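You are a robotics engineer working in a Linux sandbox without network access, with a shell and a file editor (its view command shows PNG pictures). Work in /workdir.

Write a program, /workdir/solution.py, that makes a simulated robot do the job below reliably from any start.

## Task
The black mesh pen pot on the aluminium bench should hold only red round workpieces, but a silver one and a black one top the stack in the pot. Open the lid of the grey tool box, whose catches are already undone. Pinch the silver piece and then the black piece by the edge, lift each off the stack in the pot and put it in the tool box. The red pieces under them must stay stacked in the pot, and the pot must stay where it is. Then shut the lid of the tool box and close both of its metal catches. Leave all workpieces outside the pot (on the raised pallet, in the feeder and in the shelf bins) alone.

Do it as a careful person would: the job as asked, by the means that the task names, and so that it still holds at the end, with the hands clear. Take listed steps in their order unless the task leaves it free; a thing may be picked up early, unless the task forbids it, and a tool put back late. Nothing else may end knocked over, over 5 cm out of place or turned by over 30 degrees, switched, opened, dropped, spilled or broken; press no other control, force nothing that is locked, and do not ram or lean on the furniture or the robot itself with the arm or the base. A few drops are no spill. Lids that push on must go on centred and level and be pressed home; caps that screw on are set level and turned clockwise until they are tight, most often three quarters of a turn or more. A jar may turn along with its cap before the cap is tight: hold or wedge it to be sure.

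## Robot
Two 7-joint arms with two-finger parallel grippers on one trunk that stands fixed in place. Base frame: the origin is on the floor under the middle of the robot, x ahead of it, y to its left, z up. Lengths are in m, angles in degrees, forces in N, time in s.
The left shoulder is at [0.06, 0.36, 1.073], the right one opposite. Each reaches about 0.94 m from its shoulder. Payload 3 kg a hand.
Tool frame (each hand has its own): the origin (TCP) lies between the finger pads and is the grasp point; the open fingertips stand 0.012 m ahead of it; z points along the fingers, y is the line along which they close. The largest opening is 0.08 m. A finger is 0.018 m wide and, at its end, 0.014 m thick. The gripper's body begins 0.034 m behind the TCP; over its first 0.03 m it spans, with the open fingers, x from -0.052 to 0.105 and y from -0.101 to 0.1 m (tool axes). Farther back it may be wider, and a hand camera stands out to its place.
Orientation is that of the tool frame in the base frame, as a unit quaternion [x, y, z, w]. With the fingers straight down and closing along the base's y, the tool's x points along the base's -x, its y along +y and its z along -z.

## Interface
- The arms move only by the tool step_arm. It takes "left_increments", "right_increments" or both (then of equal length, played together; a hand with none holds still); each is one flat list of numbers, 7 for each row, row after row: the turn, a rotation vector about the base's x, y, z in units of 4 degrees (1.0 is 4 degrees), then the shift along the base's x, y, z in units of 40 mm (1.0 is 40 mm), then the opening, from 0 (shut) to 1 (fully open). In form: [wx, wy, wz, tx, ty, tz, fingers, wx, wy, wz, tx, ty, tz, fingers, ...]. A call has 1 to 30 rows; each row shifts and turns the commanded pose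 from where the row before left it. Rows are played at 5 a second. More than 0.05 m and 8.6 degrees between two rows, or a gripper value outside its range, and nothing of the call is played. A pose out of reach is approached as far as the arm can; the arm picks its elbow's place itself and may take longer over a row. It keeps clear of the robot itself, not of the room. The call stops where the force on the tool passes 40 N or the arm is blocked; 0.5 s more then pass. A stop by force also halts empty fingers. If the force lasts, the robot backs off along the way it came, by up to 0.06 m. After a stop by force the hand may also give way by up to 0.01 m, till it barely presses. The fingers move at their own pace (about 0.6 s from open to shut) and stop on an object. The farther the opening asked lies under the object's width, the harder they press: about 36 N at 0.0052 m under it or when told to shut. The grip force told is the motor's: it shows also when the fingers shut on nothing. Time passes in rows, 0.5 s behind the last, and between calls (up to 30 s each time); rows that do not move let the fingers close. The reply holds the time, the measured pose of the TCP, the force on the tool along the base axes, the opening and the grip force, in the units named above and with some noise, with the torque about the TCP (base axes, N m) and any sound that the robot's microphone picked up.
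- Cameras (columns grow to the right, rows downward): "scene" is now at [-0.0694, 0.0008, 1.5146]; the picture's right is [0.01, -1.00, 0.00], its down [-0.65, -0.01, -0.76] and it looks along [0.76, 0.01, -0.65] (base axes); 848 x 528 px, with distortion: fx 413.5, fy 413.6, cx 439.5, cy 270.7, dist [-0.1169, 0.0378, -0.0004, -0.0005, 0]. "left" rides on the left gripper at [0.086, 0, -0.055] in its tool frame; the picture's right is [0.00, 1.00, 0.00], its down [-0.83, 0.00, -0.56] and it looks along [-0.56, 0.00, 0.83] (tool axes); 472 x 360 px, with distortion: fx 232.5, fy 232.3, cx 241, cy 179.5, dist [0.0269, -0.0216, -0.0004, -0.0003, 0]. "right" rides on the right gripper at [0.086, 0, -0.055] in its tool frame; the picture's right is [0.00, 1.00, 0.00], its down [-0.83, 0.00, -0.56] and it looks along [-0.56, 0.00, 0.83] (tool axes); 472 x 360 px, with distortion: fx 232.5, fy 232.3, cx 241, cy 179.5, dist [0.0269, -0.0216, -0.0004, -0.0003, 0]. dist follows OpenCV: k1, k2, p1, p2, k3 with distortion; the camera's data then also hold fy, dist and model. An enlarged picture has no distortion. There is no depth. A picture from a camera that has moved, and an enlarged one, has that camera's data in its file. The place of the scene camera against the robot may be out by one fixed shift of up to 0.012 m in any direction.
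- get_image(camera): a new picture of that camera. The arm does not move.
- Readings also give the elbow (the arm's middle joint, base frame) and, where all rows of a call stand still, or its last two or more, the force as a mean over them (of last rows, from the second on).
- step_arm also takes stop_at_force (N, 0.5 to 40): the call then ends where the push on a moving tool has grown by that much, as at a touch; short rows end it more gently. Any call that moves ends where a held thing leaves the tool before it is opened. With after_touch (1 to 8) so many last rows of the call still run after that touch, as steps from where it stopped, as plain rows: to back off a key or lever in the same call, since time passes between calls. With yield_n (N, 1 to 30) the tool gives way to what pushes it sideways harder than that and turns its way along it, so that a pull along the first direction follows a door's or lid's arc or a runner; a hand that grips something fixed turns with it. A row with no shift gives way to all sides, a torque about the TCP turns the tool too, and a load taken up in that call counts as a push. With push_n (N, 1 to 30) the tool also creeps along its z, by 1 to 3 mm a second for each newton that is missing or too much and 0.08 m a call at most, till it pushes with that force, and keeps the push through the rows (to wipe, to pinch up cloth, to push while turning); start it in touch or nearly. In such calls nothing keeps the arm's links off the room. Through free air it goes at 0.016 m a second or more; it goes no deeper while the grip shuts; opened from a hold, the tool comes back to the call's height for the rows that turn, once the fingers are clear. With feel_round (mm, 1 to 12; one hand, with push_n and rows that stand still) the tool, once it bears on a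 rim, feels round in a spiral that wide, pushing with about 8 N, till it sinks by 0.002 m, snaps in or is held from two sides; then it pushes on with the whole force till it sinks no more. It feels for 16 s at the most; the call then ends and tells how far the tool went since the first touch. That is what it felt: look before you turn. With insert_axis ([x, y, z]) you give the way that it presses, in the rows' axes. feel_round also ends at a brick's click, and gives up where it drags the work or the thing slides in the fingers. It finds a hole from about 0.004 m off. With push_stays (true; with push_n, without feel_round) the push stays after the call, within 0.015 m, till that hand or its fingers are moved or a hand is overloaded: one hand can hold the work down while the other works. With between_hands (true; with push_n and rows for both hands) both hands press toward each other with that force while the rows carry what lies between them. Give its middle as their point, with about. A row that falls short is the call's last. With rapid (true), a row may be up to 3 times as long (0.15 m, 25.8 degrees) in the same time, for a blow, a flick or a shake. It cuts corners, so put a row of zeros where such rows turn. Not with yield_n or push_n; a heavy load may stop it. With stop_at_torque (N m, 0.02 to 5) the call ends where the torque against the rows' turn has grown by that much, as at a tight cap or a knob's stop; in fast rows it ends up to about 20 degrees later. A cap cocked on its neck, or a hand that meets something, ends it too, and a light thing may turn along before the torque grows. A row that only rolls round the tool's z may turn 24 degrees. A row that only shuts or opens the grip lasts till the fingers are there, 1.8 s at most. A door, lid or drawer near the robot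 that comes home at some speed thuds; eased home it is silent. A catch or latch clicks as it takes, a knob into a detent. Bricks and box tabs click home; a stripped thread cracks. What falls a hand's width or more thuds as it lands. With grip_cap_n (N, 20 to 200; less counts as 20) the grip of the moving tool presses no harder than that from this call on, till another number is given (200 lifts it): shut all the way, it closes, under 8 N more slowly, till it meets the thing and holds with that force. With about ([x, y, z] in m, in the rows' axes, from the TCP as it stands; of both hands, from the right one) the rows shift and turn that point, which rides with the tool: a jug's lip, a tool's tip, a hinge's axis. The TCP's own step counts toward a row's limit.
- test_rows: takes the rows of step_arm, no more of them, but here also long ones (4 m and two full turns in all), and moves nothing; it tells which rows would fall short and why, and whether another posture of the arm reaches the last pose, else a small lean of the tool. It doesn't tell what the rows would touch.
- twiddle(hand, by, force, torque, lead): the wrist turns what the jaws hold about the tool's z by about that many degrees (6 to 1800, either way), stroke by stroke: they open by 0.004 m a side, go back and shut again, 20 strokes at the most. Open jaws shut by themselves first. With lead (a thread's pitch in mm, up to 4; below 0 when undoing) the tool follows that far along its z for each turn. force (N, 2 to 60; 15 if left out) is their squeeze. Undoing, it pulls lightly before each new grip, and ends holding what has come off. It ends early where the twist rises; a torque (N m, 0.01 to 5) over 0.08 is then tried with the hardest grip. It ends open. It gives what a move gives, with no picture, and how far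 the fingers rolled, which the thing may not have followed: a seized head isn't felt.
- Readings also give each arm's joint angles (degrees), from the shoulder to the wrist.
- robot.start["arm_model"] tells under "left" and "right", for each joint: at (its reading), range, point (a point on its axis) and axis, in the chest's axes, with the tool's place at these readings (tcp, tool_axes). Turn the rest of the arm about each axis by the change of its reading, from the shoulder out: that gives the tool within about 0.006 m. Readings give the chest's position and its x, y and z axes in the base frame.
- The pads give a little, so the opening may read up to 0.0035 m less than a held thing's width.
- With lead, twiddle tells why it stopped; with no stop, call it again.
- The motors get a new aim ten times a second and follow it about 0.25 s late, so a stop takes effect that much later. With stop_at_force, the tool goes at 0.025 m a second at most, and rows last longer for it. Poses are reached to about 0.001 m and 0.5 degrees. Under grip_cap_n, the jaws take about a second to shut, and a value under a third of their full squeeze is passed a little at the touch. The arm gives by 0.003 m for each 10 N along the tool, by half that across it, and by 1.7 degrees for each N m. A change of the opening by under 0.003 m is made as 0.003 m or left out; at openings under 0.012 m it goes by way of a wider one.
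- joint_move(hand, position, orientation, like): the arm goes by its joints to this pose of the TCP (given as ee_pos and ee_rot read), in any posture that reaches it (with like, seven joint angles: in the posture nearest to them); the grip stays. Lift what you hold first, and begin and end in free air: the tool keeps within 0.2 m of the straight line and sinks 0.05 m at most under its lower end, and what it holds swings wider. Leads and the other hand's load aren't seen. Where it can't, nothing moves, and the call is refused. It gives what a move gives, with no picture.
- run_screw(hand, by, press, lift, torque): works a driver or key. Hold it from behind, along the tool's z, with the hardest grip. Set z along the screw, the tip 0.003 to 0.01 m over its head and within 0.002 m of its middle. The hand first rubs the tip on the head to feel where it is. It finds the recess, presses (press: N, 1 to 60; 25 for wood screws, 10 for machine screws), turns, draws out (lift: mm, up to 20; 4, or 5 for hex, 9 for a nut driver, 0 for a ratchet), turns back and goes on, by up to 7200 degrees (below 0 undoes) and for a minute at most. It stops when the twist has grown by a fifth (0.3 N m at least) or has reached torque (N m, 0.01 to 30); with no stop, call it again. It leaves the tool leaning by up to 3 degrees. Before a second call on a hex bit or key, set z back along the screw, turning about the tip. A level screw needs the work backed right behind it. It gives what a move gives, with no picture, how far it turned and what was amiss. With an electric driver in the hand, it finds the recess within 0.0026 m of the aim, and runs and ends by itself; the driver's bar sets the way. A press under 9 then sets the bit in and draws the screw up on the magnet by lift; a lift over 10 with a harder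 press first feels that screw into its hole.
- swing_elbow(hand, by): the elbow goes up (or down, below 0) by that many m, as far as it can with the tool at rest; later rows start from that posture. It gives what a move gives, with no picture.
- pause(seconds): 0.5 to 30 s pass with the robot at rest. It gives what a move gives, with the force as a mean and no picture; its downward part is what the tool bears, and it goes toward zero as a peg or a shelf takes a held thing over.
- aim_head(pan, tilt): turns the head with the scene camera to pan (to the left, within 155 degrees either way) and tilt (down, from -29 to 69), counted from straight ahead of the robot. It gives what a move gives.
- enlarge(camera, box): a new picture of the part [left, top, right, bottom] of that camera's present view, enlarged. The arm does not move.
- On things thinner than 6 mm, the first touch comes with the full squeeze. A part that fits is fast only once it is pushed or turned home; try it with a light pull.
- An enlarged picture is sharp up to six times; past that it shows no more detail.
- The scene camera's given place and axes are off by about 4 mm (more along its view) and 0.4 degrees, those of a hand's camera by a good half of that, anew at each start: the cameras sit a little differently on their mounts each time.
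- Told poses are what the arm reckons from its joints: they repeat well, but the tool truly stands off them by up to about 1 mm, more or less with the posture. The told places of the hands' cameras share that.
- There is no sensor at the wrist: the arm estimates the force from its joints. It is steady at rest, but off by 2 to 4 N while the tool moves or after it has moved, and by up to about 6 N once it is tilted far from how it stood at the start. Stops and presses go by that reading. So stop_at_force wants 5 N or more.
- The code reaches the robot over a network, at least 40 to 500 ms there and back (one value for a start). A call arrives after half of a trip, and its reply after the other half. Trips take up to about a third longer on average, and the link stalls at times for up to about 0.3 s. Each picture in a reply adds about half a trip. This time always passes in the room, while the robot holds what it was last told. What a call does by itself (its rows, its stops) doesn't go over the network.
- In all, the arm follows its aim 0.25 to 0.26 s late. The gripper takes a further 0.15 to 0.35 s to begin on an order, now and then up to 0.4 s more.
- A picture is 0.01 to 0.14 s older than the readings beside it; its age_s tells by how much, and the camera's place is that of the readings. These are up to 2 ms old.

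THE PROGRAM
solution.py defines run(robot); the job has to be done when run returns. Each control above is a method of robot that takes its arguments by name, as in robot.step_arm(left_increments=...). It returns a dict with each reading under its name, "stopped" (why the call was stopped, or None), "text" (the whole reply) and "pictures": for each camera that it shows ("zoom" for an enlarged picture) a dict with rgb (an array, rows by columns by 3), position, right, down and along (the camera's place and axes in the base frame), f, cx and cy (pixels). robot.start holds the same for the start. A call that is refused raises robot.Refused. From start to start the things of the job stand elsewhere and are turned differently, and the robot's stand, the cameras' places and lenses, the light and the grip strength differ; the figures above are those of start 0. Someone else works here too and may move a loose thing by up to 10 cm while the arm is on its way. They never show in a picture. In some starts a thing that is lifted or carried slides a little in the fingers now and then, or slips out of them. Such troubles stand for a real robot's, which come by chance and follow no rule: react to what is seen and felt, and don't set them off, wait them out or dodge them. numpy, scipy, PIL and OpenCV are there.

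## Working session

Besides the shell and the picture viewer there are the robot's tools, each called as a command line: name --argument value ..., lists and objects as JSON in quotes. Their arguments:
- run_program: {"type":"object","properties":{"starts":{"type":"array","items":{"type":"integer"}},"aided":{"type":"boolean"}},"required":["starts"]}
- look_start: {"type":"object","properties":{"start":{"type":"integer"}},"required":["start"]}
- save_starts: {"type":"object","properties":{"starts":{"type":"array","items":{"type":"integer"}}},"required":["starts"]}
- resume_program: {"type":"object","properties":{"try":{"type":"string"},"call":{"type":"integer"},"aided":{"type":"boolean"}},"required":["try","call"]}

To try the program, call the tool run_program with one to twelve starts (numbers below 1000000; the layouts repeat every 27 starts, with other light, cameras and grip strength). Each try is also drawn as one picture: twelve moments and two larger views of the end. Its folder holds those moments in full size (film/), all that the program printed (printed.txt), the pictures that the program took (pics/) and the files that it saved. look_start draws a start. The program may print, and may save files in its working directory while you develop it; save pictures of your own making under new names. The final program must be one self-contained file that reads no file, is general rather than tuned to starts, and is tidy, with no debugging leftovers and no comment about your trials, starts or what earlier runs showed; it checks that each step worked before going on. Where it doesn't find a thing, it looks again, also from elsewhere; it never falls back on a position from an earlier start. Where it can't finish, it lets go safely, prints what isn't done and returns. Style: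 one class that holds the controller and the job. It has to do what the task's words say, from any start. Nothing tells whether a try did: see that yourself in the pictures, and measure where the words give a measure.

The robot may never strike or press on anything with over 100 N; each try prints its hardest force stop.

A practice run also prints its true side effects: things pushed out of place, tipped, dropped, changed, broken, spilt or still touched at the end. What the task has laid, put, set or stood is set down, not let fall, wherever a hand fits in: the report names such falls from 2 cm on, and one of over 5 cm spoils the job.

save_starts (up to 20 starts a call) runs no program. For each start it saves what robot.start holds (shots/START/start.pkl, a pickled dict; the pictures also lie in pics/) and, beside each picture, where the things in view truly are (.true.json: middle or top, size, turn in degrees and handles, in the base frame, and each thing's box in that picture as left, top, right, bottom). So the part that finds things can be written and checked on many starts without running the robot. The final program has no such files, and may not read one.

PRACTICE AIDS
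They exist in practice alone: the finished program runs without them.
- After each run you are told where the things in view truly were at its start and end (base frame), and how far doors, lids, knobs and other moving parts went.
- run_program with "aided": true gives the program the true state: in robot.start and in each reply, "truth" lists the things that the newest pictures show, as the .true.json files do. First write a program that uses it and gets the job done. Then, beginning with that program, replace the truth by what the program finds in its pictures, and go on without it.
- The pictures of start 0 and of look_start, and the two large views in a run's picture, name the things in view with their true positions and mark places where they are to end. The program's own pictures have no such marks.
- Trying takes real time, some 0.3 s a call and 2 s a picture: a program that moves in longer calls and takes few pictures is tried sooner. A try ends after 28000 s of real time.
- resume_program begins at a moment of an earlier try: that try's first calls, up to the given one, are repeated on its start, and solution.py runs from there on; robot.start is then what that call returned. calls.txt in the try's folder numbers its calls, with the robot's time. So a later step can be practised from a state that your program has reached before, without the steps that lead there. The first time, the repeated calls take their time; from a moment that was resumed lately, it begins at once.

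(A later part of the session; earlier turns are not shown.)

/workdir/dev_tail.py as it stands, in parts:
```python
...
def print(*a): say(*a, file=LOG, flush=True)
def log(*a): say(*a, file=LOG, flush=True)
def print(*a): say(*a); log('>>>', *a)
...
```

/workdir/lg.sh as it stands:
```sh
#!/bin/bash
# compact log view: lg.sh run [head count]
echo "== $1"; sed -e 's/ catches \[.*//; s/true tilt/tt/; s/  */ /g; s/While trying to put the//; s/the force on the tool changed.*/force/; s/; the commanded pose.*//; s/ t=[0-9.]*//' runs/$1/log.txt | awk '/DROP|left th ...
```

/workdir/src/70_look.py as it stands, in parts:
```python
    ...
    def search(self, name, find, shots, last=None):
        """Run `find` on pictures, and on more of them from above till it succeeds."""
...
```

run_program --starts '[112,113,114,115,116,117,118,119,120,121,122,123]'

```text
start 112: the program ran to its end; ended at 197 s after 118 calls; force stops 0; side effects: none; picture: runs/025_start112/film.png
truly, at the start (base frame, m): tool box lid middle [0.469, -0.114, 0.946], turned to -0.0 degrees (shut 0.0, open 105.0); round workpiece middle [0.48, 0.21, 0.897], turned -90.0 degrees; tool box middle [0.467, -0.114, 0.841], turned -18.0 degrees; round workpiece middle [0.48, 0.21, 0.874], turned -90.0 degrees; tool box left catch middle [0.379, 0.032, 0.861], turned to 100.0 degrees (shut 0.0, open 100.0); tool box right catch middle [0.311, -0.182, 0.861], turned to 100.0 degrees (shut 0.0, open 100.0); round workpiece middle [0.48, 0.21, 0.852], turned -90.0 degrees
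truly, at the end (base frame, m): tool box lid middle [0.477, -0.117, 0.946], turned to -0.0 degrees (shut 0.0, open 105.0); tool box middle [0.475, -0.116, 0.841], turned -18.0 degrees; tool box left catch middle [0.406, 0.023, 0.901], turned to 0.0 degrees (shut 0.0, open 100.0); tool box right catch middle [0.339, -0.19, 0.901], turned to 0.0 degrees (shut 0.0, open 100.0); round workpiece middle [0.48, 0.21, 0.852], turned -90.0 degrees
truly, parts that move: tool box lid turns from 0 (shut) to 105 (open) degrees: -0 at the start, -0 to 105 on the way, -0 at the end; tool box left catch turns from 0 (shut) to 100 (open) degrees: 100 at the start, -0 to 100 on the way, 0 at the end; tool box right catch turns from 0 (shut) to 100 (open) degrees: 100 at the start, -0 to 100 on the way, 0 at the end; top bench drawer unit drawer slides from 0 (shut) to 455 (open) mm: 0 at the start, 0 to 0 on the way, 0 at the end; main switch turns from 0 (shut) to 90 (open) degrees: 0 at the start, 0 to 0 on the way, 0 at the end; FEED key slides from 0 (shut) to 2 (open) mm: -0 at the start, -0 to -0 on the way, -0 at the end; emergency stop button slides from 0 (shut) to 6 (open) mm: 0 at the start, 0 to 0 on the way, 0 at the end; TEST key slides from 0 (shut) to 2 (open) mm: -0 at the start, -0 to -0 on the way, -0 at the end
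The job is done.

start 113: the program ran to its end; ended at 218 s after 119 calls; force stops 0; side effects: none; picture: runs/025_start113/film.png
truly, at the start (base frame, m): tool box lid middle [0.498, -0.134, 0.946], turned to -0.0 degrees (shut 0.0, open 105.0); round workpiece middle [0.53, 0.21, 0.897], turned -90.0 degrees; tool box middle [0.498, -0.136, 0.841], turned 89.0 degrees; round workpiece middle [0.53, 0.21, 0.874], turned -90.0 degrees; tool box left catch middle [0.383, -0.262, 0.861], turned to 100.0 degrees (shut 0.0, open 100.0); tool box right catch middle [0.607, -0.266, 0.861], turned to 100.0 degrees (shut 0.0, open 100.0); round workpiece middle [0.53, 0.21, 0.852], turned -90.0 degrees
truly, at the end (base frame, m): tool box lid middle [0.501, -0.132, 0.946], turned to -0.0 degrees (shut 0.0, open 105.0); round workpiece middle [0.428, -0.168, 0.795], turned -112.0 degrees; tool box middle [0.501, -0.134, 0.841], turned 89.0 degrees; round workpiece middle [0.533, -0.172, 0.795], turned -101.0 degrees; tool box left catch middle [0.387, -0.24, 0.901], turned to 0.0 degrees (shut 0.0, open 100.0); tool box right catch middle [0.611, -0.243, 0.901], turned to 0.0 degrees (shut 0.0, open 100.0); round workpiece middle [0.53, 0.21, 0.852], turned -90.0 degrees
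truly, parts that move: tool box lid turns from 0 (shut) to 105 (open) degrees: -0 at the start, -0 to 105 on the way, -0 at the end; tool box left catch turns from 0 (shut) to 100 (open) degrees: 100 at the start, 0 to 100 on the way, 0 at the end; tool box right catch turns from 0 (shut) to 100 (open) degrees: 100 at the start, -0 to 100 on the way, 0 at the end; emergency stop button slides from 0 (shut) to 6 (open) mm: 0 at the start, 0 to 0 on the way, 0 at the end; TEST key slides from 0 (shut) to 2 (open) mm: -0 at the start, -0 to -0 on the way, -0 at the end; FEED key slides from 0 (shut) to 2 (open) mm: -0 at the start, -0 to -0 on the way, -0 at the end; main switch turns from 0 (shut) to 90 (open) degrees: 0 at the start, 0 to 0 on the way, 0 at the end; top bench drawer unit drawer slides from 0 (shut) to 455 (open) mm: 0 at the start, 0 to 0 on the way, 0 at the end
The job is done.

start 114: the program ran to its end; ended at 228 s after 122 calls; force stops 0; side effects: none; picture: runs/025_start114/film.png
truly, at the start (base frame, m): tool box lid middle [0.5, -0.043, 0.946], turned to -0.0 degrees (shut 0.0, open 105.0); round workpiece middle [0.48, 0.21, 0.897], turned -90.0 degrees; tool box middle [0.5, -0.041, 0.841], turned -93.0 degrees; round workpiece middle [0.48, 0.21, 0.874], turned -90.0 degrees; tool box left catch middle [0.619, 0.081, 0.861], turned to 100.0 degrees (shut 0.0, open 100.0); tool box right catch middle [0.395, 0.093, 0.861], turned to 100.0 degrees (shut 0.0, open 100.0); round workpiece middle [0.48, 0.21, 0.852], turned -90.0 degrees; round workpiece middle [0.48, 0.21, 0.829], turned -90.0 degrees
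truly, at the end (base frame, m): tool box lid middle [0.503, -0.048, 0.946], turned to -0.0 degrees (shut 0.0, open 105.0); tool box middle [0.503, -0.046, 0.841], turned -93.0 degrees; tool box left catch middle [0.62, 0.055, 0.901], turned to 0.0 degrees (shut 0.0, open 100.0); tool box right catch middle [0.397, 0.067, 0.901], turned to 0.0 degrees (shut 0.0, open 100.0); round workpiece middle [0.48, 0.21, 0.852], turned -90.0 degrees
truly, parts that move: tool box lid turns from 0 (shut) to 105 (open) degrees: -0 at the start, -0 to 105 on the way, -0 at the end; tool box left catch turns from 0 (shut) to 100 (open) degrees: 100 at the start, -0 to 100 on the way, 0 at the end; tool box right catch turns from 0 (shut) to 100 (open) degrees: 100 at the start, -0 to 100 on the way, 0 at the end; main switch turns from 0 (shut) to 90 (open) degrees: 0 at the start, 0 to 0 on the way, 0 at the end; FEED key slides from 0 (shut) to 2 (open) mm: -0 at the start, -0 to -0 on the way, -0 at the end; emergency stop button slides from 0 (shut) to 6 (open) mm: 0 at the start, 0 to 0 on the way, 0 at the end; TEST key slides from 0 (shut) to 2 (open) mm: -0 at the start, -0 to -0 on the way, -0 at the end; top bench drawer unit drawer slides from 0 (shut) to 455 (open) mm: 0 at the start, 0 to 0 on the way, 0 at the end
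The job is done.

start 115: the program ran to its end; ended at 225 s after 117 calls; force stops 0; side effects: none; picture: runs/025_start115/film.png
truly, at the start (base frame, m): tool box lid middle [0.468, 0.018, 0.946], turned to -0.0 degrees (shut 0.0, open 105.0); round workpiece middle [0.48, 0.26, 0.897], turned -90.0 degrees; tool box middle [0.468, 0.02, 0.841], turned -97.0 degrees; round workpiece middle [0.48, 0.26, 0.874], turned -90.0 degrees; tool box left catch middle [0.595, 0.134, 0.861], turned to 100.0 degrees (shut 0.0, open 100.0); tool box right catch middle [0.372, 0.16, 0.861], turned to 100.0 degrees (shut 0.0, open 100.0); round workpiece middle [0.48, 0.26, 0.852], turned -90.0 degrees
truly, at the end (base frame, m): tool box lid middle [0.469, 0.013, 0.946], turned to -0.0 degrees (shut 0.0, open 105.0); tool box middle [0.469, 0.015, 0.841], turned -97.0 degrees; tool box left catch middle [0.593, 0.109, 0.901], turned to 0.0 degrees (shut 0.0, open 100.0); tool box right catch middle [0.371, 0.135, 0.901], turned to 0.0 degrees (shut 0.0, open 100.0); round workpiece middle [0.48, 0.26, 0.852], turned -90.0 degrees
truly, parts that move: tool box lid turns from 0 (shut) to 105 (open) degrees: -0 at the start, -0 to 105 on the way, -0 at the end; tool box left catch turns from 0 (shut) to 100 (open) degrees: 100 at the start, -0 to 100 on the way, 0 at the end; tool box right catch turns from 0 (shut) to 100 (open) degrees: 100 at the start, -0 to 100 on the way, 0 at the end; main switch turns from 0 (shut) to 90 (open) degrees: 0 at the start, 0 to 0 on the way, 0 at the end; emergency stop button slides from 0 (shut) to 6 (open) mm: 0 at the start, 0 to 0 on the way, 0 at the end; FEED key slides from 0 (shut) to 2 (open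) mm: -0 at the start, -0 to -0 on the way, -0 at the end; TEST key slides from 0 (shut) to 2 (open) mm: -0 at the start, -0 to -0 on the way, -0 at the end; top bench drawer unit drawer slides from 0 (shut) to 455 (open) mm: 0 at the start, 0 to 0 on the way, 0 at the end
The job is done.

start 116: the program ran to its end; ended at 329 s after 191 calls; force stops 0; side effects: none; picture: runs/025_start116/film.png
truly, at the start (base frame, m): tool box lid middle [0.463, -0.129, 0.946], turned to -0.0 degrees (shut 0.0, open 105.0); round workpiece middle [0.48, 0.21, 0.897], turned -90.0 degrees; tool box middle [0.464, -0.127, 0.841], turned -138.0 degrees; round workpiece middle [0.48, 0.21, 0.874], turned -90.0 degrees; tool box left catch middle [0.634, -0.123, 0.861], turned to 100.0 degrees (shut 0.0, open 100.0); tool box right catch middle [0.483, 0.042, 0.861], turned to 100.0 degrees (shut 0.0, open 100.0); round workpiece middle [0.48, 0.21, 0.852], turned -90.0 degrees
truly, at the end (base frame, m): tool box lid middle [0.458, -0.13, 0.946], turned to -0.0 degrees (shut 0.0, open 105.0); tool box middle [0.46, -0.128, 0.841], turned -137.0 degrees; tool box left catch middle [0.615, -0.138, 0.901], turned to 0.0 degrees (shut 0.0, open 100.0); tool box right catch middle [0.463, 0.027, 0.901], turned to 0.0 degrees (shut 0.0, open 100.0); round workpiece middle [0.48, 0.21, 0.852], turned -90.0 degrees
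truly, parts that move: tool box lid turns from 0 (shut) to 105 (open) degrees: -0 at the start, -0 to 105 on the way, -0 at the end; tool box left catch turns from 0 (shut) to 100 (open) degrees: 100 at the start, -0 to 100 on the way, 0 at the end; tool box right catch turns from 0 (shut) to 100 (open) degrees: 100 at the start, -0 to 100 on the way, 0 at the end; main switch turns from 0 (shut) to 90 (open) degrees: 0 at the start, 0 to 0 on the way, 0 at the end; FEED key slides from 0 (shut) to 2 (open) mm: -0 at the start, -0 to -0 on the way, -0 at the end; TEST key slides from 0 (shut) to 2 (open) mm: -0 at the start, -0 to -0 on the way, -0 at the end; emergency stop button slides from 0 (shut) to 6 (open) mm: 0 at the start, 0 to 0 on the way, 0 at the end; top bench drawer unit drawer slides from 0 (shut) to 455 (open) mm: 0 at the start, 0 to 0 on the way, 0 at the end
While trying to put the silver piece in the box: the piece slipped from the fingers.
While trying to put the silver piece in the box: the piece slipped from the fingers.
The job is done.

start 117: the program ran to its end; ended at 206 s after 119 calls; force stops 0; side effects: none; picture: runs/025_start117/film.png
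truly, at the start (base frame, m): tool box lid middle [0.588, -0.069, 0.946], turned to -0.0 degrees (shut 0.0, open 105.0); round workpiece middle [0.58, 0.21, 0.897], turned -90.0 degrees; tool box middle [0.588, -0.067, 0.841], turned -107.0 degrees; round workpiece middle [0.58, 0.21, 0.874], turned -90.0 degrees; tool box left catch middle [0.732, 0.023, 0.861], turned to 100.0 degrees (shut 0.0, open 100.0); tool box right catch middle [0.518, 0.088, 0.861], turned to 100.0 degrees (shut 0.0, open 100.0); round workpiece middle [0.58, 0.21, 0.852], turned -90.0 degrees
truly, at the end (base frame, m): tool box lid middle [0.588, -0.073, 0.946], turned to -0.0 degrees (shut 0.0, open 105.0); tool box middle [0.589, -0.072, 0.841], turned -106.0 degrees; tool box left catch middle [0.727, 0.0, 0.901], turned to 0.0 degrees (shut 0.0, open 100.0); tool box right catch middle [0.512, 0.063, 0.901], turned to 0.0 degrees (shut 0.0, open 100.0); round workpiece middle [0.58, 0.209, 0.852], turned -90.0 degrees
truly, parts that move: tool box lid turns from 0 (shut) to 105 (open) degrees: -0 at the start, -0 to 105 on the way, -0 at the end; tool box left catch turns from 0 (shut) to 100 (open) degrees: 100 at the start, -0 to 100 on the way, 0 at the end; tool box right catch turns from 0 (shut) to 100 (open) degrees: 100 at the start, -0 to 100 on the way, 0 at the end; main switch turns from 0 (shut) to 90 (open) degrees: 0 at the start, 0 to 0 on the way, 0 at the end; top bench drawer unit drawer slides from 0 (shut) to 455 (open) mm: 0 at the start, 0 to 0 on the way, 0 at the end; FEED key slides from 0 (shut) to 2 (open) mm: -0 at the start, -0 to -0 on the way, -0 at the end; TEST key slides from 0 (shut) to 2 (open) mm: -0 at the start, -0 to -0 on the way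, -0 at the end; emergency stop button slides from 0 (shut) to 6 (open) mm: 0 at the start, 0 to 0 on the way, 0 at the end
The job is done.

start 118: the program ran to its end; ended at 237 s after 123 calls; force stops 0; side effects: none; picture: runs/025_start118/film.png
truly, at the start (base frame, m): tool box lid middle [0.471, -0.044, 0.946], turned to -0.0 degrees (shut 0.0, open 105.0); round workpiece middle [0.48, 0.26, 0.897], turned -90.0 degrees; tool box middle [0.469, -0.045, 0.841], turned 21.0 degrees; round workpiece middle [0.48, 0.26, 0.874], turned -90.0 degrees; tool box left catch middle [0.31, 0.015, 0.861], turned to 100.0 degrees (shut 0.0, open 100.0); tool box right catch middle [0.389, -0.195, 0.861], turned to 100.0 degrees (shut 0.0, open 100.0); round workpiece middle [0.48, 0.26, 0.852], turned -90.0 degrees
truly, at the end (base frame, m): tool box lid middle [0.475, -0.042, 0.946], turned to -0.0 degrees (shut 0.0, open 105.0); tool box middle [0.474, -0.042, 0.841], turned 21.0 degrees; tool box left catch middle [0.334, 0.025, 0.901], turned to 0.0 degrees (shut 0.0, open 100.0); tool box right catch middle [0.412, -0.185, 0.901], turned to 0.0 degrees (shut 0.0, open 100.0); round workpiece middle [0.48, 0.26, 0.852], turned -90.0 degrees
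truly, parts that move: tool box lid turns from 0 (shut) to 105 (open) degrees: -0 at the start, -0 to 105 on the way, -0 at the end; tool box left catch turns from 0 (shut) to 100 (open) degrees: 100 at the start, -0 to 100 on the way, 0 at the end; tool box right catch turns from 0 (shut) to 100 (open) degrees: 100 at the start, -0 to 100 on the way, 0 at the end; main switch turns from 0 (shut) to 90 (open) degrees: 0 at the start, 0 to 0 on the way, 0 at the end; FEED key slides from 0 (shut) to 2 (open) mm: -0 at the start, -0 to -0 on the way, -0 at the end; TEST key slides from 0 (shut) to 2 (open) mm: -0 at the start, -0 to -0 on the way, -0 at the end; emergency stop button slides from 0 (shut) to 6 (open) mm: 0 at the start, 0 to 0 on the way, 0 at the end; top bench drawer unit drawer slides from 0 (shut) to 455 (open) mm: 0 at the start, 0 to 0 on the way, 0 at the end
The job is done.

start 119: the program ran to its end; ended at 188 s after 112 calls; force stops 0; side effects: none; picture: runs/025_start119/film.png
truly, at the start (base frame, m): tool box lid middle [0.51, -0.093, 0.946], turned to -0.0 degrees (shut 0.0, open 105.0); round workpiece middle [0.53, 0.26, 0.897], turned -90.0 degrees; tool box middle [0.509, -0.092, 0.841], turned -39.0 degrees; round workpiece middle [0.53, 0.26, 0.874], turned -90.0 degrees; tool box left catch middle [0.478, 0.076, 0.861], turned to 100.0 degrees (shut 0.0, open 100.0); tool box right catch middle [0.339, -0.099, 0.861], turned to 100.0 degrees (shut 0.0, open 100.0); round workpiece middle [0.53, 0.26, 0.852], turned -90.0 degrees
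truly, at the end (base frame, m): tool box lid middle [0.511, -0.096, 0.946], turned to -0.0 degrees (shut 0.0, open 105.0); round workpiece middle [0.505, -0.048, 0.795], turned 150.0 degrees; tool box middle [0.51, -0.094, 0.841], turned -38.0 degrees; round workpiece middle [0.44, -0.131, 0.795], turned -129.0 degrees; tool box left catch middle [0.495, 0.06, 0.901], turned to 0.0 degrees (shut 0.0, open 100.0); tool box right catch middle [0.356, -0.115, 0.901], turned to 0.1 degrees (shut 0.0, open 100.0); round workpiece middle [0.53, 0.259, 0.852], turned -89.0 degrees
truly, parts that move: tool box lid turns from 0 (shut) to 105 (open) degrees: -0 at the start, -0 to 105 on the way, -0 at the end; tool box left catch turns from 0 (shut) to 100 (open) degrees: 100 at the start, -0 to 100 on the way, 0 at the end; tool box right catch turns from 0 (shut) to 100 (open) degrees: 100 at the start, 0.1 to 100 on the way, 0.1 at the end; top bench drawer unit drawer slides from 0 (shut) to 455 (open) mm: 0 at the start, 0 to 0 on the way, 0 at the end; emergency stop button slides from 0 (shut) to 6 (open) mm: 0 at the start, 0 to 0 on the way, 0 at the end; TEST key slides from 0 (shut) to 2 (open) mm: -0 at the start, -0 to -0 on the way, -0 at the end; FEED key slides from 0 (shut) to 2 (open) mm: -0 at the start, -0 to -0 on the way, -0 at the end; main switch turns from 0 (shut) to 90 (open) degrees: 0 at the start, 0 to 0 on the way, 0 at the end
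The job is done.

start 120: the program ran to its end; ended at 225 s after 122 calls; force stops 0; side effects: none; picture: runs/025_start120/film.png
truly, at the start (base frame, m): tool box lid middle [0.52, -0.137, 0.946], turned to -0.0 degrees (shut 0.0, open 105.0); round workpiece middle [0.48, 0.21, 0.897], turned -90.0 degrees; tool box middle [0.521, -0.139, 0.841], turned 113.0 degrees; round workpiece middle [0.48, 0.21, 0.874], turned -90.0 degrees; tool box left catch middle [0.466, -0.3, 0.861], turned to 100.0 degrees (shut 0.0, open 100.0); tool box right catch middle [0.673, -0.214, 0.861], turned to 100.0 degrees (shut 0.0, open 100.0); round workpiece middle [0.48, 0.21, 0.852], turned -90.0 degrees
truly, at the end (base frame, m): tool box lid middle [0.519, -0.133, 0.946], turned to -0.0 degrees (shut 0.0, open 105.0); round workpiece middle [0.533, -0.089, 0.795], turned -107.0 degrees; tool box middle [0.52, -0.135, 0.841], turned 113.0 degrees; round workpiece middle [0.598, -0.13, 0.795], turned -127.0 degrees; tool box left catch middle [0.458, -0.277, 0.901], turned to 0.0 degrees (shut 0.0, open 100.0); tool box right catch middle [0.665, -0.191, 0.901], turned to 0.0 degrees (shut 0.0, open 100.0); round workpiece middle [0.481, 0.211, 0.852], turned -90.0 degrees
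truly, parts that move: tool box lid turns from 0 (shut) to 105 (open) degrees: -0 at the start, -0 to 105 on the way, -0 at the end; tool box left catch turns from 0 (shut) to 100 (open) degrees: 100 at the start, -0 to 100 on the way, 0 at the end; tool box right catch turns from 0 (shut) to 100 (open) degrees: 100 at the start, -0 to 100 on the way, 0 at the end; emergency stop button slides from 0 (shut) to 6 (open) mm: 0 at the start, 0 to 0 on the way, 0 at the end; TEST key slides from 0 (shut) to 2 (open) mm: -0 at the start, -0 to -0 on the way, -0 at the end; FEED key slides from 0 (shut) to 2 (open) mm: -0 at the start, -0 to -0 on the way, -0 at the end; main switch turns from 0 (shut) to 90 (open) degrees: 0 at the start, 0 to 0 on the way, 0 at the end; top bench drawer unit drawer slides from 0 (shut) to 455 (open) mm: 0 at the start, 0 to 0 on the way, 0 at the end
The job is done.

start 121: the program ran to its end; ended at 238 s after 117 calls; force stops 0; side effects: none; picture: runs/025_start121/film.png
truly, at the start (base frame, m): tool box lid middle [0.59, -0.231, 0.946], turned to -0.0 degrees (shut 0.0, open 105.0); round workpiece middle [0.53, 0.21, 0.897], turned -90.0 degrees; tool box middle [0.59, -0.229, 0.841], turned -85.0 degrees; round workpiece middle [0.53, 0.21, 0.874], turned -90.0 degrees; tool box left catch middle [0.69, -0.091, 0.861], turned to 100.0 degrees (shut 0.0, open 100.0); tool box right catch middle [0.466, -0.112, 0.861], turned to 100.0 degrees (shut 0.0, open 100.0); round workpiece middle [0.53, 0.21, 0.852], turned -90.0 degrees; round workpiece middle [0.53, 0.21, 0.829], turned -90.0 degrees
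truly, at the end (base frame, m): tool box lid middle [0.592, -0.235, 0.946], turned to -0.0 degrees (shut 0.0, open 105.0); tool box middle [0.592, -0.233, 0.841], turned -85.0 degrees; tool box left catch middle [0.694, -0.116, 0.901], turned to 0.0 degrees (shut 0.0, open 100.0); tool box right catch middle [0.471, -0.136, 0.901], turned to 0.0 degrees (shut 0.0, open 100.0); round workpiece middle [0.53, 0.21, 0.852], turned -90.0 degrees
truly, parts that move: tool box lid turns from 0 (shut) to 105 (open) degrees: -0 at the start, -0 to 105 on the way, -0 at the end; tool box left catch turns from 0 (shut) to 100 (open) degrees: 100 at the start, -0 to 100 on the way, 0 at the end; tool box right catch turns from 0 (shut) to 100 (open) degrees: 100 at the start, -0 to 100 on the way, 0 at the end; main switch turns from 0 (shut) to 90 (open) degrees: 0 at the start, 0 to 0 on the way, 0 at the end; top bench drawer unit drawer slides from 0 (shut) to 455 (open) mm: 0 at the start, 0 to 0 on the way, 0 at the end; emergency stop button slides from 0 (shut) to 6 (open) mm: 0 at the start, 0 to 0 on the way, 0 at the end; feeder pusher slides from 0 (shut) to 75 (open) mm: 0 at the start, 0 to 0 on the way, 0 at the end; FEED key slides from 0 (shut) to 2 (open) mm: -0 at the start, -0 to -0 on the way, -0 at the end
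The job is done.

start 122: the program ran to its end; ended at 221 s after 120 calls; force stops 0; side effects: none; picture: runs/025_start122/film.png
truly, at the start (base frame, m): tool box lid middle [0.48, -0.176, 0.946], turned to -0.0 degrees (shut 0.0, open 105.0); round workpiece middle [0.48, 0.16, 0.897], turned -90.0 degrees; tool box middle [0.478, -0.177, 0.841], turned 23.0 degrees; round workpiece middle [0.48, 0.16, 0.874], turned -90.0 degrees; tool box left catch middle [0.317, -0.123, 0.861], turned to 100.0 degrees (shut 0.0, open 100.0); tool box right catch middle [0.404, -0.33, 0.861], turned to 100.0 degrees (shut 0.0, open 100.0); round workpiece middle [0.48, 0.16, 0.852], turned -90.0 degrees
truly, at the end (base frame, m): tool box lid middle [0.485, -0.169, 0.946], turned to -0.0 degrees (shut 0.0, open 105.0); tool box middle [0.484, -0.17, 0.841], turned 23.0 degrees; tool box left catch middle [0.341, -0.109, 0.901], turned to 0.0 degrees (shut 0.0, open 100.0); tool box right catch middle [0.429, -0.315, 0.901], turned to 0.0 degrees (shut 0.0, open 100.0); round workpiece middle [0.482, 0.159, 0.852], turned -90.0 degrees
truly, parts that move: tool box lid turns from 0 (shut) to 105 (open) degrees: -0 at the start, -0 to 105 on the way, -0 at the end; tool box left catch turns from 0 (shut) to 100 (open) degrees: 100 at the start, -0 to 100 on the way, 0 at the end; tool box right catch turns from 0 (shut) to 100 (open) degrees: 100 at the start, -0 to 100 on the way, 0 at the end; main switch turns from 0 (shut) to 90 (open) degrees: 0 at the start, 0 to 0 on the way, 0 at the end; FEED key slides from 0 (shut) to 2 (open) mm: -0 at the start, -0 to -0 on the way, -0 at the end; TEST key slides from 0 (shut) to 2 (open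) mm: -0 at the start, -0 to -0 on the way, -0 at the end; emergency stop button slides from 0 (shut) to 6 (open) mm: 0 at the start, 0 to 0 on the way, 0 at the end; top bench drawer unit drawer slides from 0 (shut) to 455 (open) mm: 0 at the start, 0 to 0 on the way, 0 at the end
The job is done.

start 123: the program ran to its end; ended at 208 s after 129 calls; force stops 0; side effects: none; picture: runs/025_start123/film.png
truly, at the start (base frame, m): tool box lid middle [0.581, -0.008, 0.946], turned to -0.0 degrees (shut 0.0, open 105.0); round workpiece middle [0.53, 0.26, 0.897], turned -90.0 degrees; tool box middle [0.582, -0.009, 0.841], turned 133.0 degrees; round workpiece middle [0.53, 0.26, 0.874], turned -90.0 degrees; tool box left catch middle [0.588, -0.179, 0.861], turned to 100.0 degrees (shut 0.0, open 100.0); tool box right catch middle [0.751, -0.025, 0.861], turned to 100.0 degrees (shut 0.0, open 100.0); round workpiece middle [0.53, 0.26, 0.852], turned -90.0 degrees
truly, at the end (base frame, m): tool box lid middle [0.573, 0.001, 0.946], turned to -0.0 degrees (shut 0.0, open 105.0); round workpiece middle [0.545, -0.073, 0.795], turned -96.0 degrees; tool box middle [0.574, 0.0, 0.841], turned 133.0 degrees; tool box left catch middle [0.566, -0.155, 0.901], turned to 0.0 degrees (shut 0.0, open 100.0); tool box right catch middle [0.729, -0.001, 0.901], turned to 0.0 degrees (shut 0.0, open 100.0); round workpiece middle [0.532, 0.262, 0.852], turned -90.0 degrees
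truly, parts that move: tool box lid turns from 0 (shut) to 105 (open) degrees: -0 at the start, -0 to 105 on the way, -0 at the end; tool box left catch turns from 0 (shut) to 100 (open) degrees: 100 at the start, -0 to 100 on the way, 0 at the end; tool box right catch turns from 0 (shut) to 100 (open) degrees: 100 at the start, -0 to 100 on the way, 0 at the end; emergency stop button slides from 0 (shut) to 6 (open) mm: 0 at the start, 0 to 0 on the way, 0 at the end; TEST key slides from 0 (shut) to 2 (open) mm: -0 at the start, -0 to -0 on the way, -0 at the end; FEED key slides from 0 (shut) to 2 (open) mm: -0 at the start, -0 to -0 on the way, -0 at the end; main switch turns from 0 (shut) to 90 (open) degrees: 0 at the start, 0 to 0 on the way, 0 at the end; feeder pusher slides from 0 (shut) to 75 (open) mm: 0 at the start, 0 to 0 on the way, 0 at the end
The job is done.
```

```bash
cd /workdir && ./lg.sh 025_start116 45; cat > marg.py <<'EOF'
import sys,re,glob,collections
for run in sys.argv[1:]:
    lo=collections.defaultdict(list)
    for f in sorted(glob.glob(f'runs/{run}_*/log.txt')):
        s=f.split('start')[1].split('/')[0]; fell=False
        for l in open(f):
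            m=re.match(r'(box|pot|piece) #(\d+) t=\d+ (ok|FAIL) \[([-\d.]+)',l)
            if 'slipped' in l: fell=True
            if m and not fell: lo[m[1]].append((float(m[4]),s,m[2]))
            m=re.search(r'HOLD .* slid ([-\d.]+)',l)
            if m: lo['slid'].append((-abs(float(m[1])),s,''))
            m=re.match(r'PLAN (\w+) \w+ cost ([\d.]+)',l)
            if m: lo[m[1]].append((-float(m[2]),s,''))
            if 'REFUSED' in l: lo['refused'].append((0,s,''))
            if 'thud' in l: lo['thud'].append((0,s,l.split()[0]))
    for k,v in lo.items(): print(k,len(v),' '.join('%.2f@%s:%s'%x for x in sorted(v)[:5]))
EOF
python3 marg.py 025; tail -qn1 runs/025_*/log.txt | tr '\n' ';'
```

```text
== 025_start116
 #44 step_arm stopped in row 5 (left hand): the held thing left the tool
 grip #45 0.0 31.7 at [0.4789, 0.2099, 0.9347]
>>>  silver piece in the box: the piece slipped from the fingers.
 inspect [0.479 0.21 0.885] 0.035 1
piece #54 ok [0.83, 0.74, 0.73] at [0.478 0.21 0.896] tilt 1
piece #57 ok [0.81, 0.61, 0.59] at [0.479 0.21 0.896] tilt 0
PLAN pick_route left cost 2.7 [48.315, 0.0] 
piece #61 ok [0.72] at [0.479 0.21 0.896] tilt 0
piece #65 ok [0.64] at [0.478 0.21 0.896] tilt 0
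 grip #68 0.0392 44.1 at [0.4786, 0.2098, 0.8998]
piece #70 ok [0.77, 0.77, 0.59] at [0.479 0.211 0.969] tilt 2
 HOLD [-1.3 0.1 4.6] slid 0.6
PLAN stow_route left cost 2.0 [-0.025, -0.03, 180.0, 0.0, 0.0] 
piece #74 ok [0.34, 0.31, 0.29] at [ 0.458 -0.09 0.926] tilt 1
 HOLD [-1.6 0.3 22.6] slid 17.9
 #75 step_arm heard: thud / stopped in row 1 (left hand): the held thing left the tool
 grip #76 0.0 31.9 at [0.4573, -0.0905, 0.9509]
>>>  silver piece in the box: the piece slipped from the fingers.
 inspect [ 0.454 -0.09 0.794] 0.08 1
piece #89 ok [0.69, 0.67, 0.42] at [ 0.461 -0.087 0.793] tilt 1
piece #97 ok [0.67, 0.51, 0.5] at [ 0.459 -0.089 0.794] tilt 0
PLAN pick_route left cost 6.5 [379.538, 8.0] 
piece #101 ok [0.79] at [ 0.459 -0.089 0.794] tilt 0
piece #105 ok [0.76] at [ 0.458 -0.089 0.795] tilt 1
 grip #108 0.039 44.3 at [0.4593, -0.0886, 0.8003]
piece #110 ok [0.82, 0.82, 0.8] at [ 0.45 -0.092 0.866] tilt 2
 HOLD [0.1 0.1 6.6] slid 1.6
PLAN stow_route left cost 1.6 [0.04, 0.03, 0.0, 8.0, 0.0] 
piece #116 ok [0.75, 0.75, 0.65] at [ 0.458 -0.171 0.943] tilt 2
 HOLD [-0.4 -0.2 7.5] slid 0.9
 #118 step_arm stopped in row 8 (left hand): force
piece #122 ok [0.74, 0.38, 0.37] at [ 0.453 -0.176 0.794] tilt 0
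PLAN pick_route right cost 2.2 [80.0, 8.0] 
piece #130 ok [0.78] at [0.482 0.21 0.873] tilt 0
piece #134 ok [0.77] at [0.482 0.21 0.873] tilt 1
 #136 step_arm stopped in row 9 (right hand): force
 grip #138 0.0387 43.8 at [0.482, 0.2096, 0.8914]
piece #140 ok [0.66, 0.6, 0.57] at [0.483 0.201 0.947] tilt 1
 HOLD [ 2.3 -1.6 17. ] slid 0.4
PLAN stow_route right cost 1.7 [-0.025, 0.075, 180.0, 0.0, 0.0] 
piece #145 ok [0.65, 0.64, 0.64] at [ 0.532 -0.164 0.943] tilt 7
 HOLD [ 0. -1.1 19.3] slid 2.3
 #147 step_arm stopped in row 8 (right hand): force
piece #151 ok [0.63, 0.39, 0.33] at [ 0.528 -0.167 0.794] tilt 0
PLAN lid_route right cost 1.0 [0.0, 180.0, 34.0, -5.0, 0.07] 
box 114 0.57@118:101 0.66@113:28 0.66@119:30 0.67@119:92 0.68@112:109
pot 70 0.55@123:73 0.61@123:69 0.62@120:69 0.63@120:72 0.64@113:32
lid_route 24 -2.50@122: -2.30@122: -2.20@117: -1.80@117: -1.70@112:
pick_route 26 -14.90@123: -11.80@123: -6.50@116: -3.60@120: -3.30@113:
piece 112 0.50@123:87 0.53@122:75 0.55@119:70 0.57@112:33 0.58@112:69
slid 50 -17.90@116: -3.90@114: -3.50@113: -3.30@119: -3.00@123:
stow_route 25 -8.20@123: -3.30@123: -2.00@113: -2.00@116: -1.90@119:
catch_route 24 -6.90@123: -6.30@122: -4.40@118: -3.60@117: -2.50@114:
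thud 1 0.00@116:#75
refused 1 0.00@120:
END t=197 calls 118 cpu 38;END t=217 calls 119 cpu 40;END t=228 calls 122 cpu 37;END t=225 calls 117 cpu 35;END t=329 calls 191 cpu 88;END t=206 calls 119 cpu 36;END t=237 calls 123 cpu 33;END t=188 calls 112 cpu 38;END t=225 calls 122 cpu 36;END t=238 calls 117 cpu 37;END t=221 calls 120 cpu 35;END t=208 calls 129 cpu 33;
```

View /workdir/runs/025_start116/film.png

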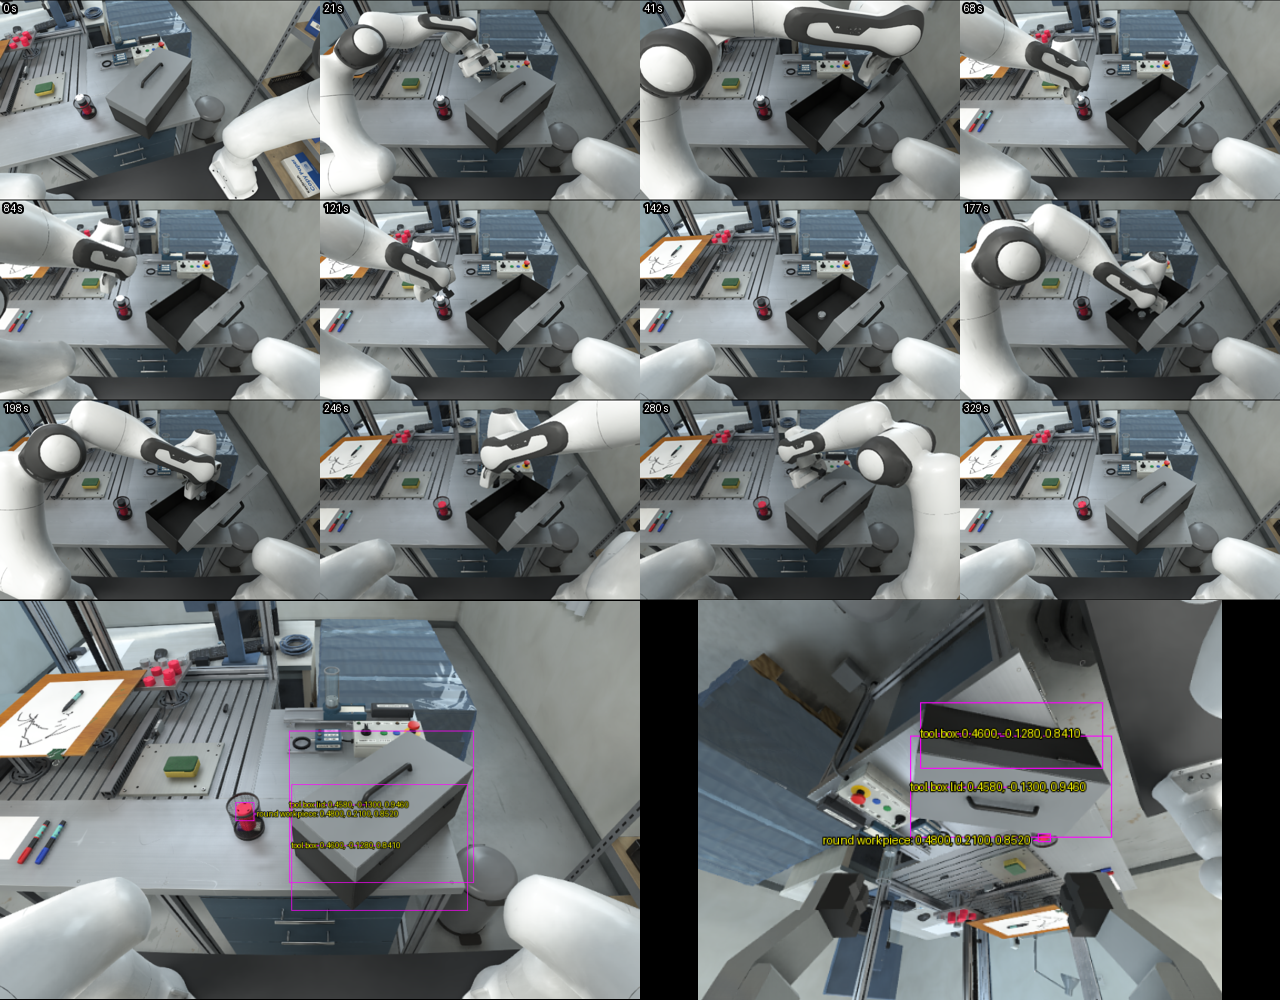

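```bash
cd /workdir && for f in runs/019_start1*/log.txt runs/02[035]_*/log.txt; do if grep -q 'slid \([4-9]\|1[0-9]\)\.' $f; then echo "$f: $(grep 'HOLD\|left the tool' $f | sed 's/.*HOLD//; s/.*left the tool/OUT/; s/  */ /g' | tr '\n' '|')"; fi; done; grep -h -B3 -A2 REFUSED runs/025_start120/log.txt | cut -c1-200; grep 'PLAN' runs/025_start123/log.txt
```

```text
runs/019_start103/log.txt:  [ 3.2 -0.5 23.8] slid 18.9| [ 2.8 -0.7 24.8] slid 1.0| [ 4.1 -1.5 17.3] slid 0.5| [ 3.7 -0.9 18.3] slid 1.0|
runs/019_start105/log.txt:  [-0.4 -0.7 5.1] slid 1.1| [-0.7 -1.5 4.9] slid -0.2| [ 0.1 -0.7 16.3] slid 0.0| [-0.3 -1.4 21.9] slid 5.6| [2.2 1.6 4.9] slid -0.0| [1.6 1.3 4.5] slid -0.4|
runs/019_start107/log.txt:  [-1.2 0.6 4.8] slid 0.8| [-1.3 0.5 4.6] slid -0.2| [-0.8 -0.1 17.5] slid 1.5| [-1. 0.4 22.5] slid 5.0|
runs/019_start108/log.txt:  [ 2.5 0.1 23.4] slid 18.4| [ 2.8 0.1 23.4] slid -0.0| [1.9 0.3 5.6] slid 0.6| [1.3 0.4 5.1] slid -0.5| [ 2.6 -0.1 18.4] slid 1.5| [ 3.2 -0.5 18.5] slid 0.1|
runs/023_start14/log.txt:  [-1.1 0.3 4.5] slid 0.5| [-0.5 0.2 4.4] slid -0.1| [ 3.4 0.5 18.4] slid 1.0| [ 4.3 0.4 24.2] slid 5.8|
runs/025_start116/log.txt: OUT; the commanded pose is now the measured one| [-1.3 0.1 4.6] slid 0.6| [-1.6 0.3 22.6] slid 17.9|OUT; the commanded pose is now the measured one| [0.1 0.1 6.6] slid 1.6| [-0.4 -0.2 7.5] slid 0.9| [ 2.3 -1.6 17. ] slid 0.4| [ 0. -1.1 19.3] slid 2.3|
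piece #48 t=86 ok [0.76, 0.76, 0.75] at [0.481 0.211 0.968] tilt 1
  HOLD [-1.3 -0.4  5.9] slid 1.9
PLAN stow_route right cost 1.8 [0.04, -0.03, 0.0, 8.0, 0.0] 
   REFUSED 51 joint_move it found no way there; nothing moved
box #56 t=96 ok [0.81] [  0.522  -0.137 112.521] lid 105
piece #56 t=96 ok [0.78, 0.74, 0.52] at [ 0.538 -0.097  0.947] tilt 10
PLAN lid_route right cost 0.7 [104.0, 0.0, 50.0, -20.0, 0.07] 
PLAN pick_route left cost 14.9 [310.0, 24.0] 
PLAN stow_route left cost 8.2 [-0.04, 0.075, 180.0, 8.0, -14.0] 
PLAN pick_route right cost 11.8 [320.0, 24.0] 
PLAN stow_route right cost 3.3 [0.04, -0.075, 0.0, 16.0, 0.0] 
PLAN lid_route right cost 0.8 [0.0, 0.0, 50.0, -5.0, 0.07] 
PLAN catch_route right cost 1.2 [4.0, 0.0, 34.0, 0.0, 0.0] 
PLAN catch_route right cost 6.9 [5.0, 0.0, 28.0, -48.0, 1.0] 
```

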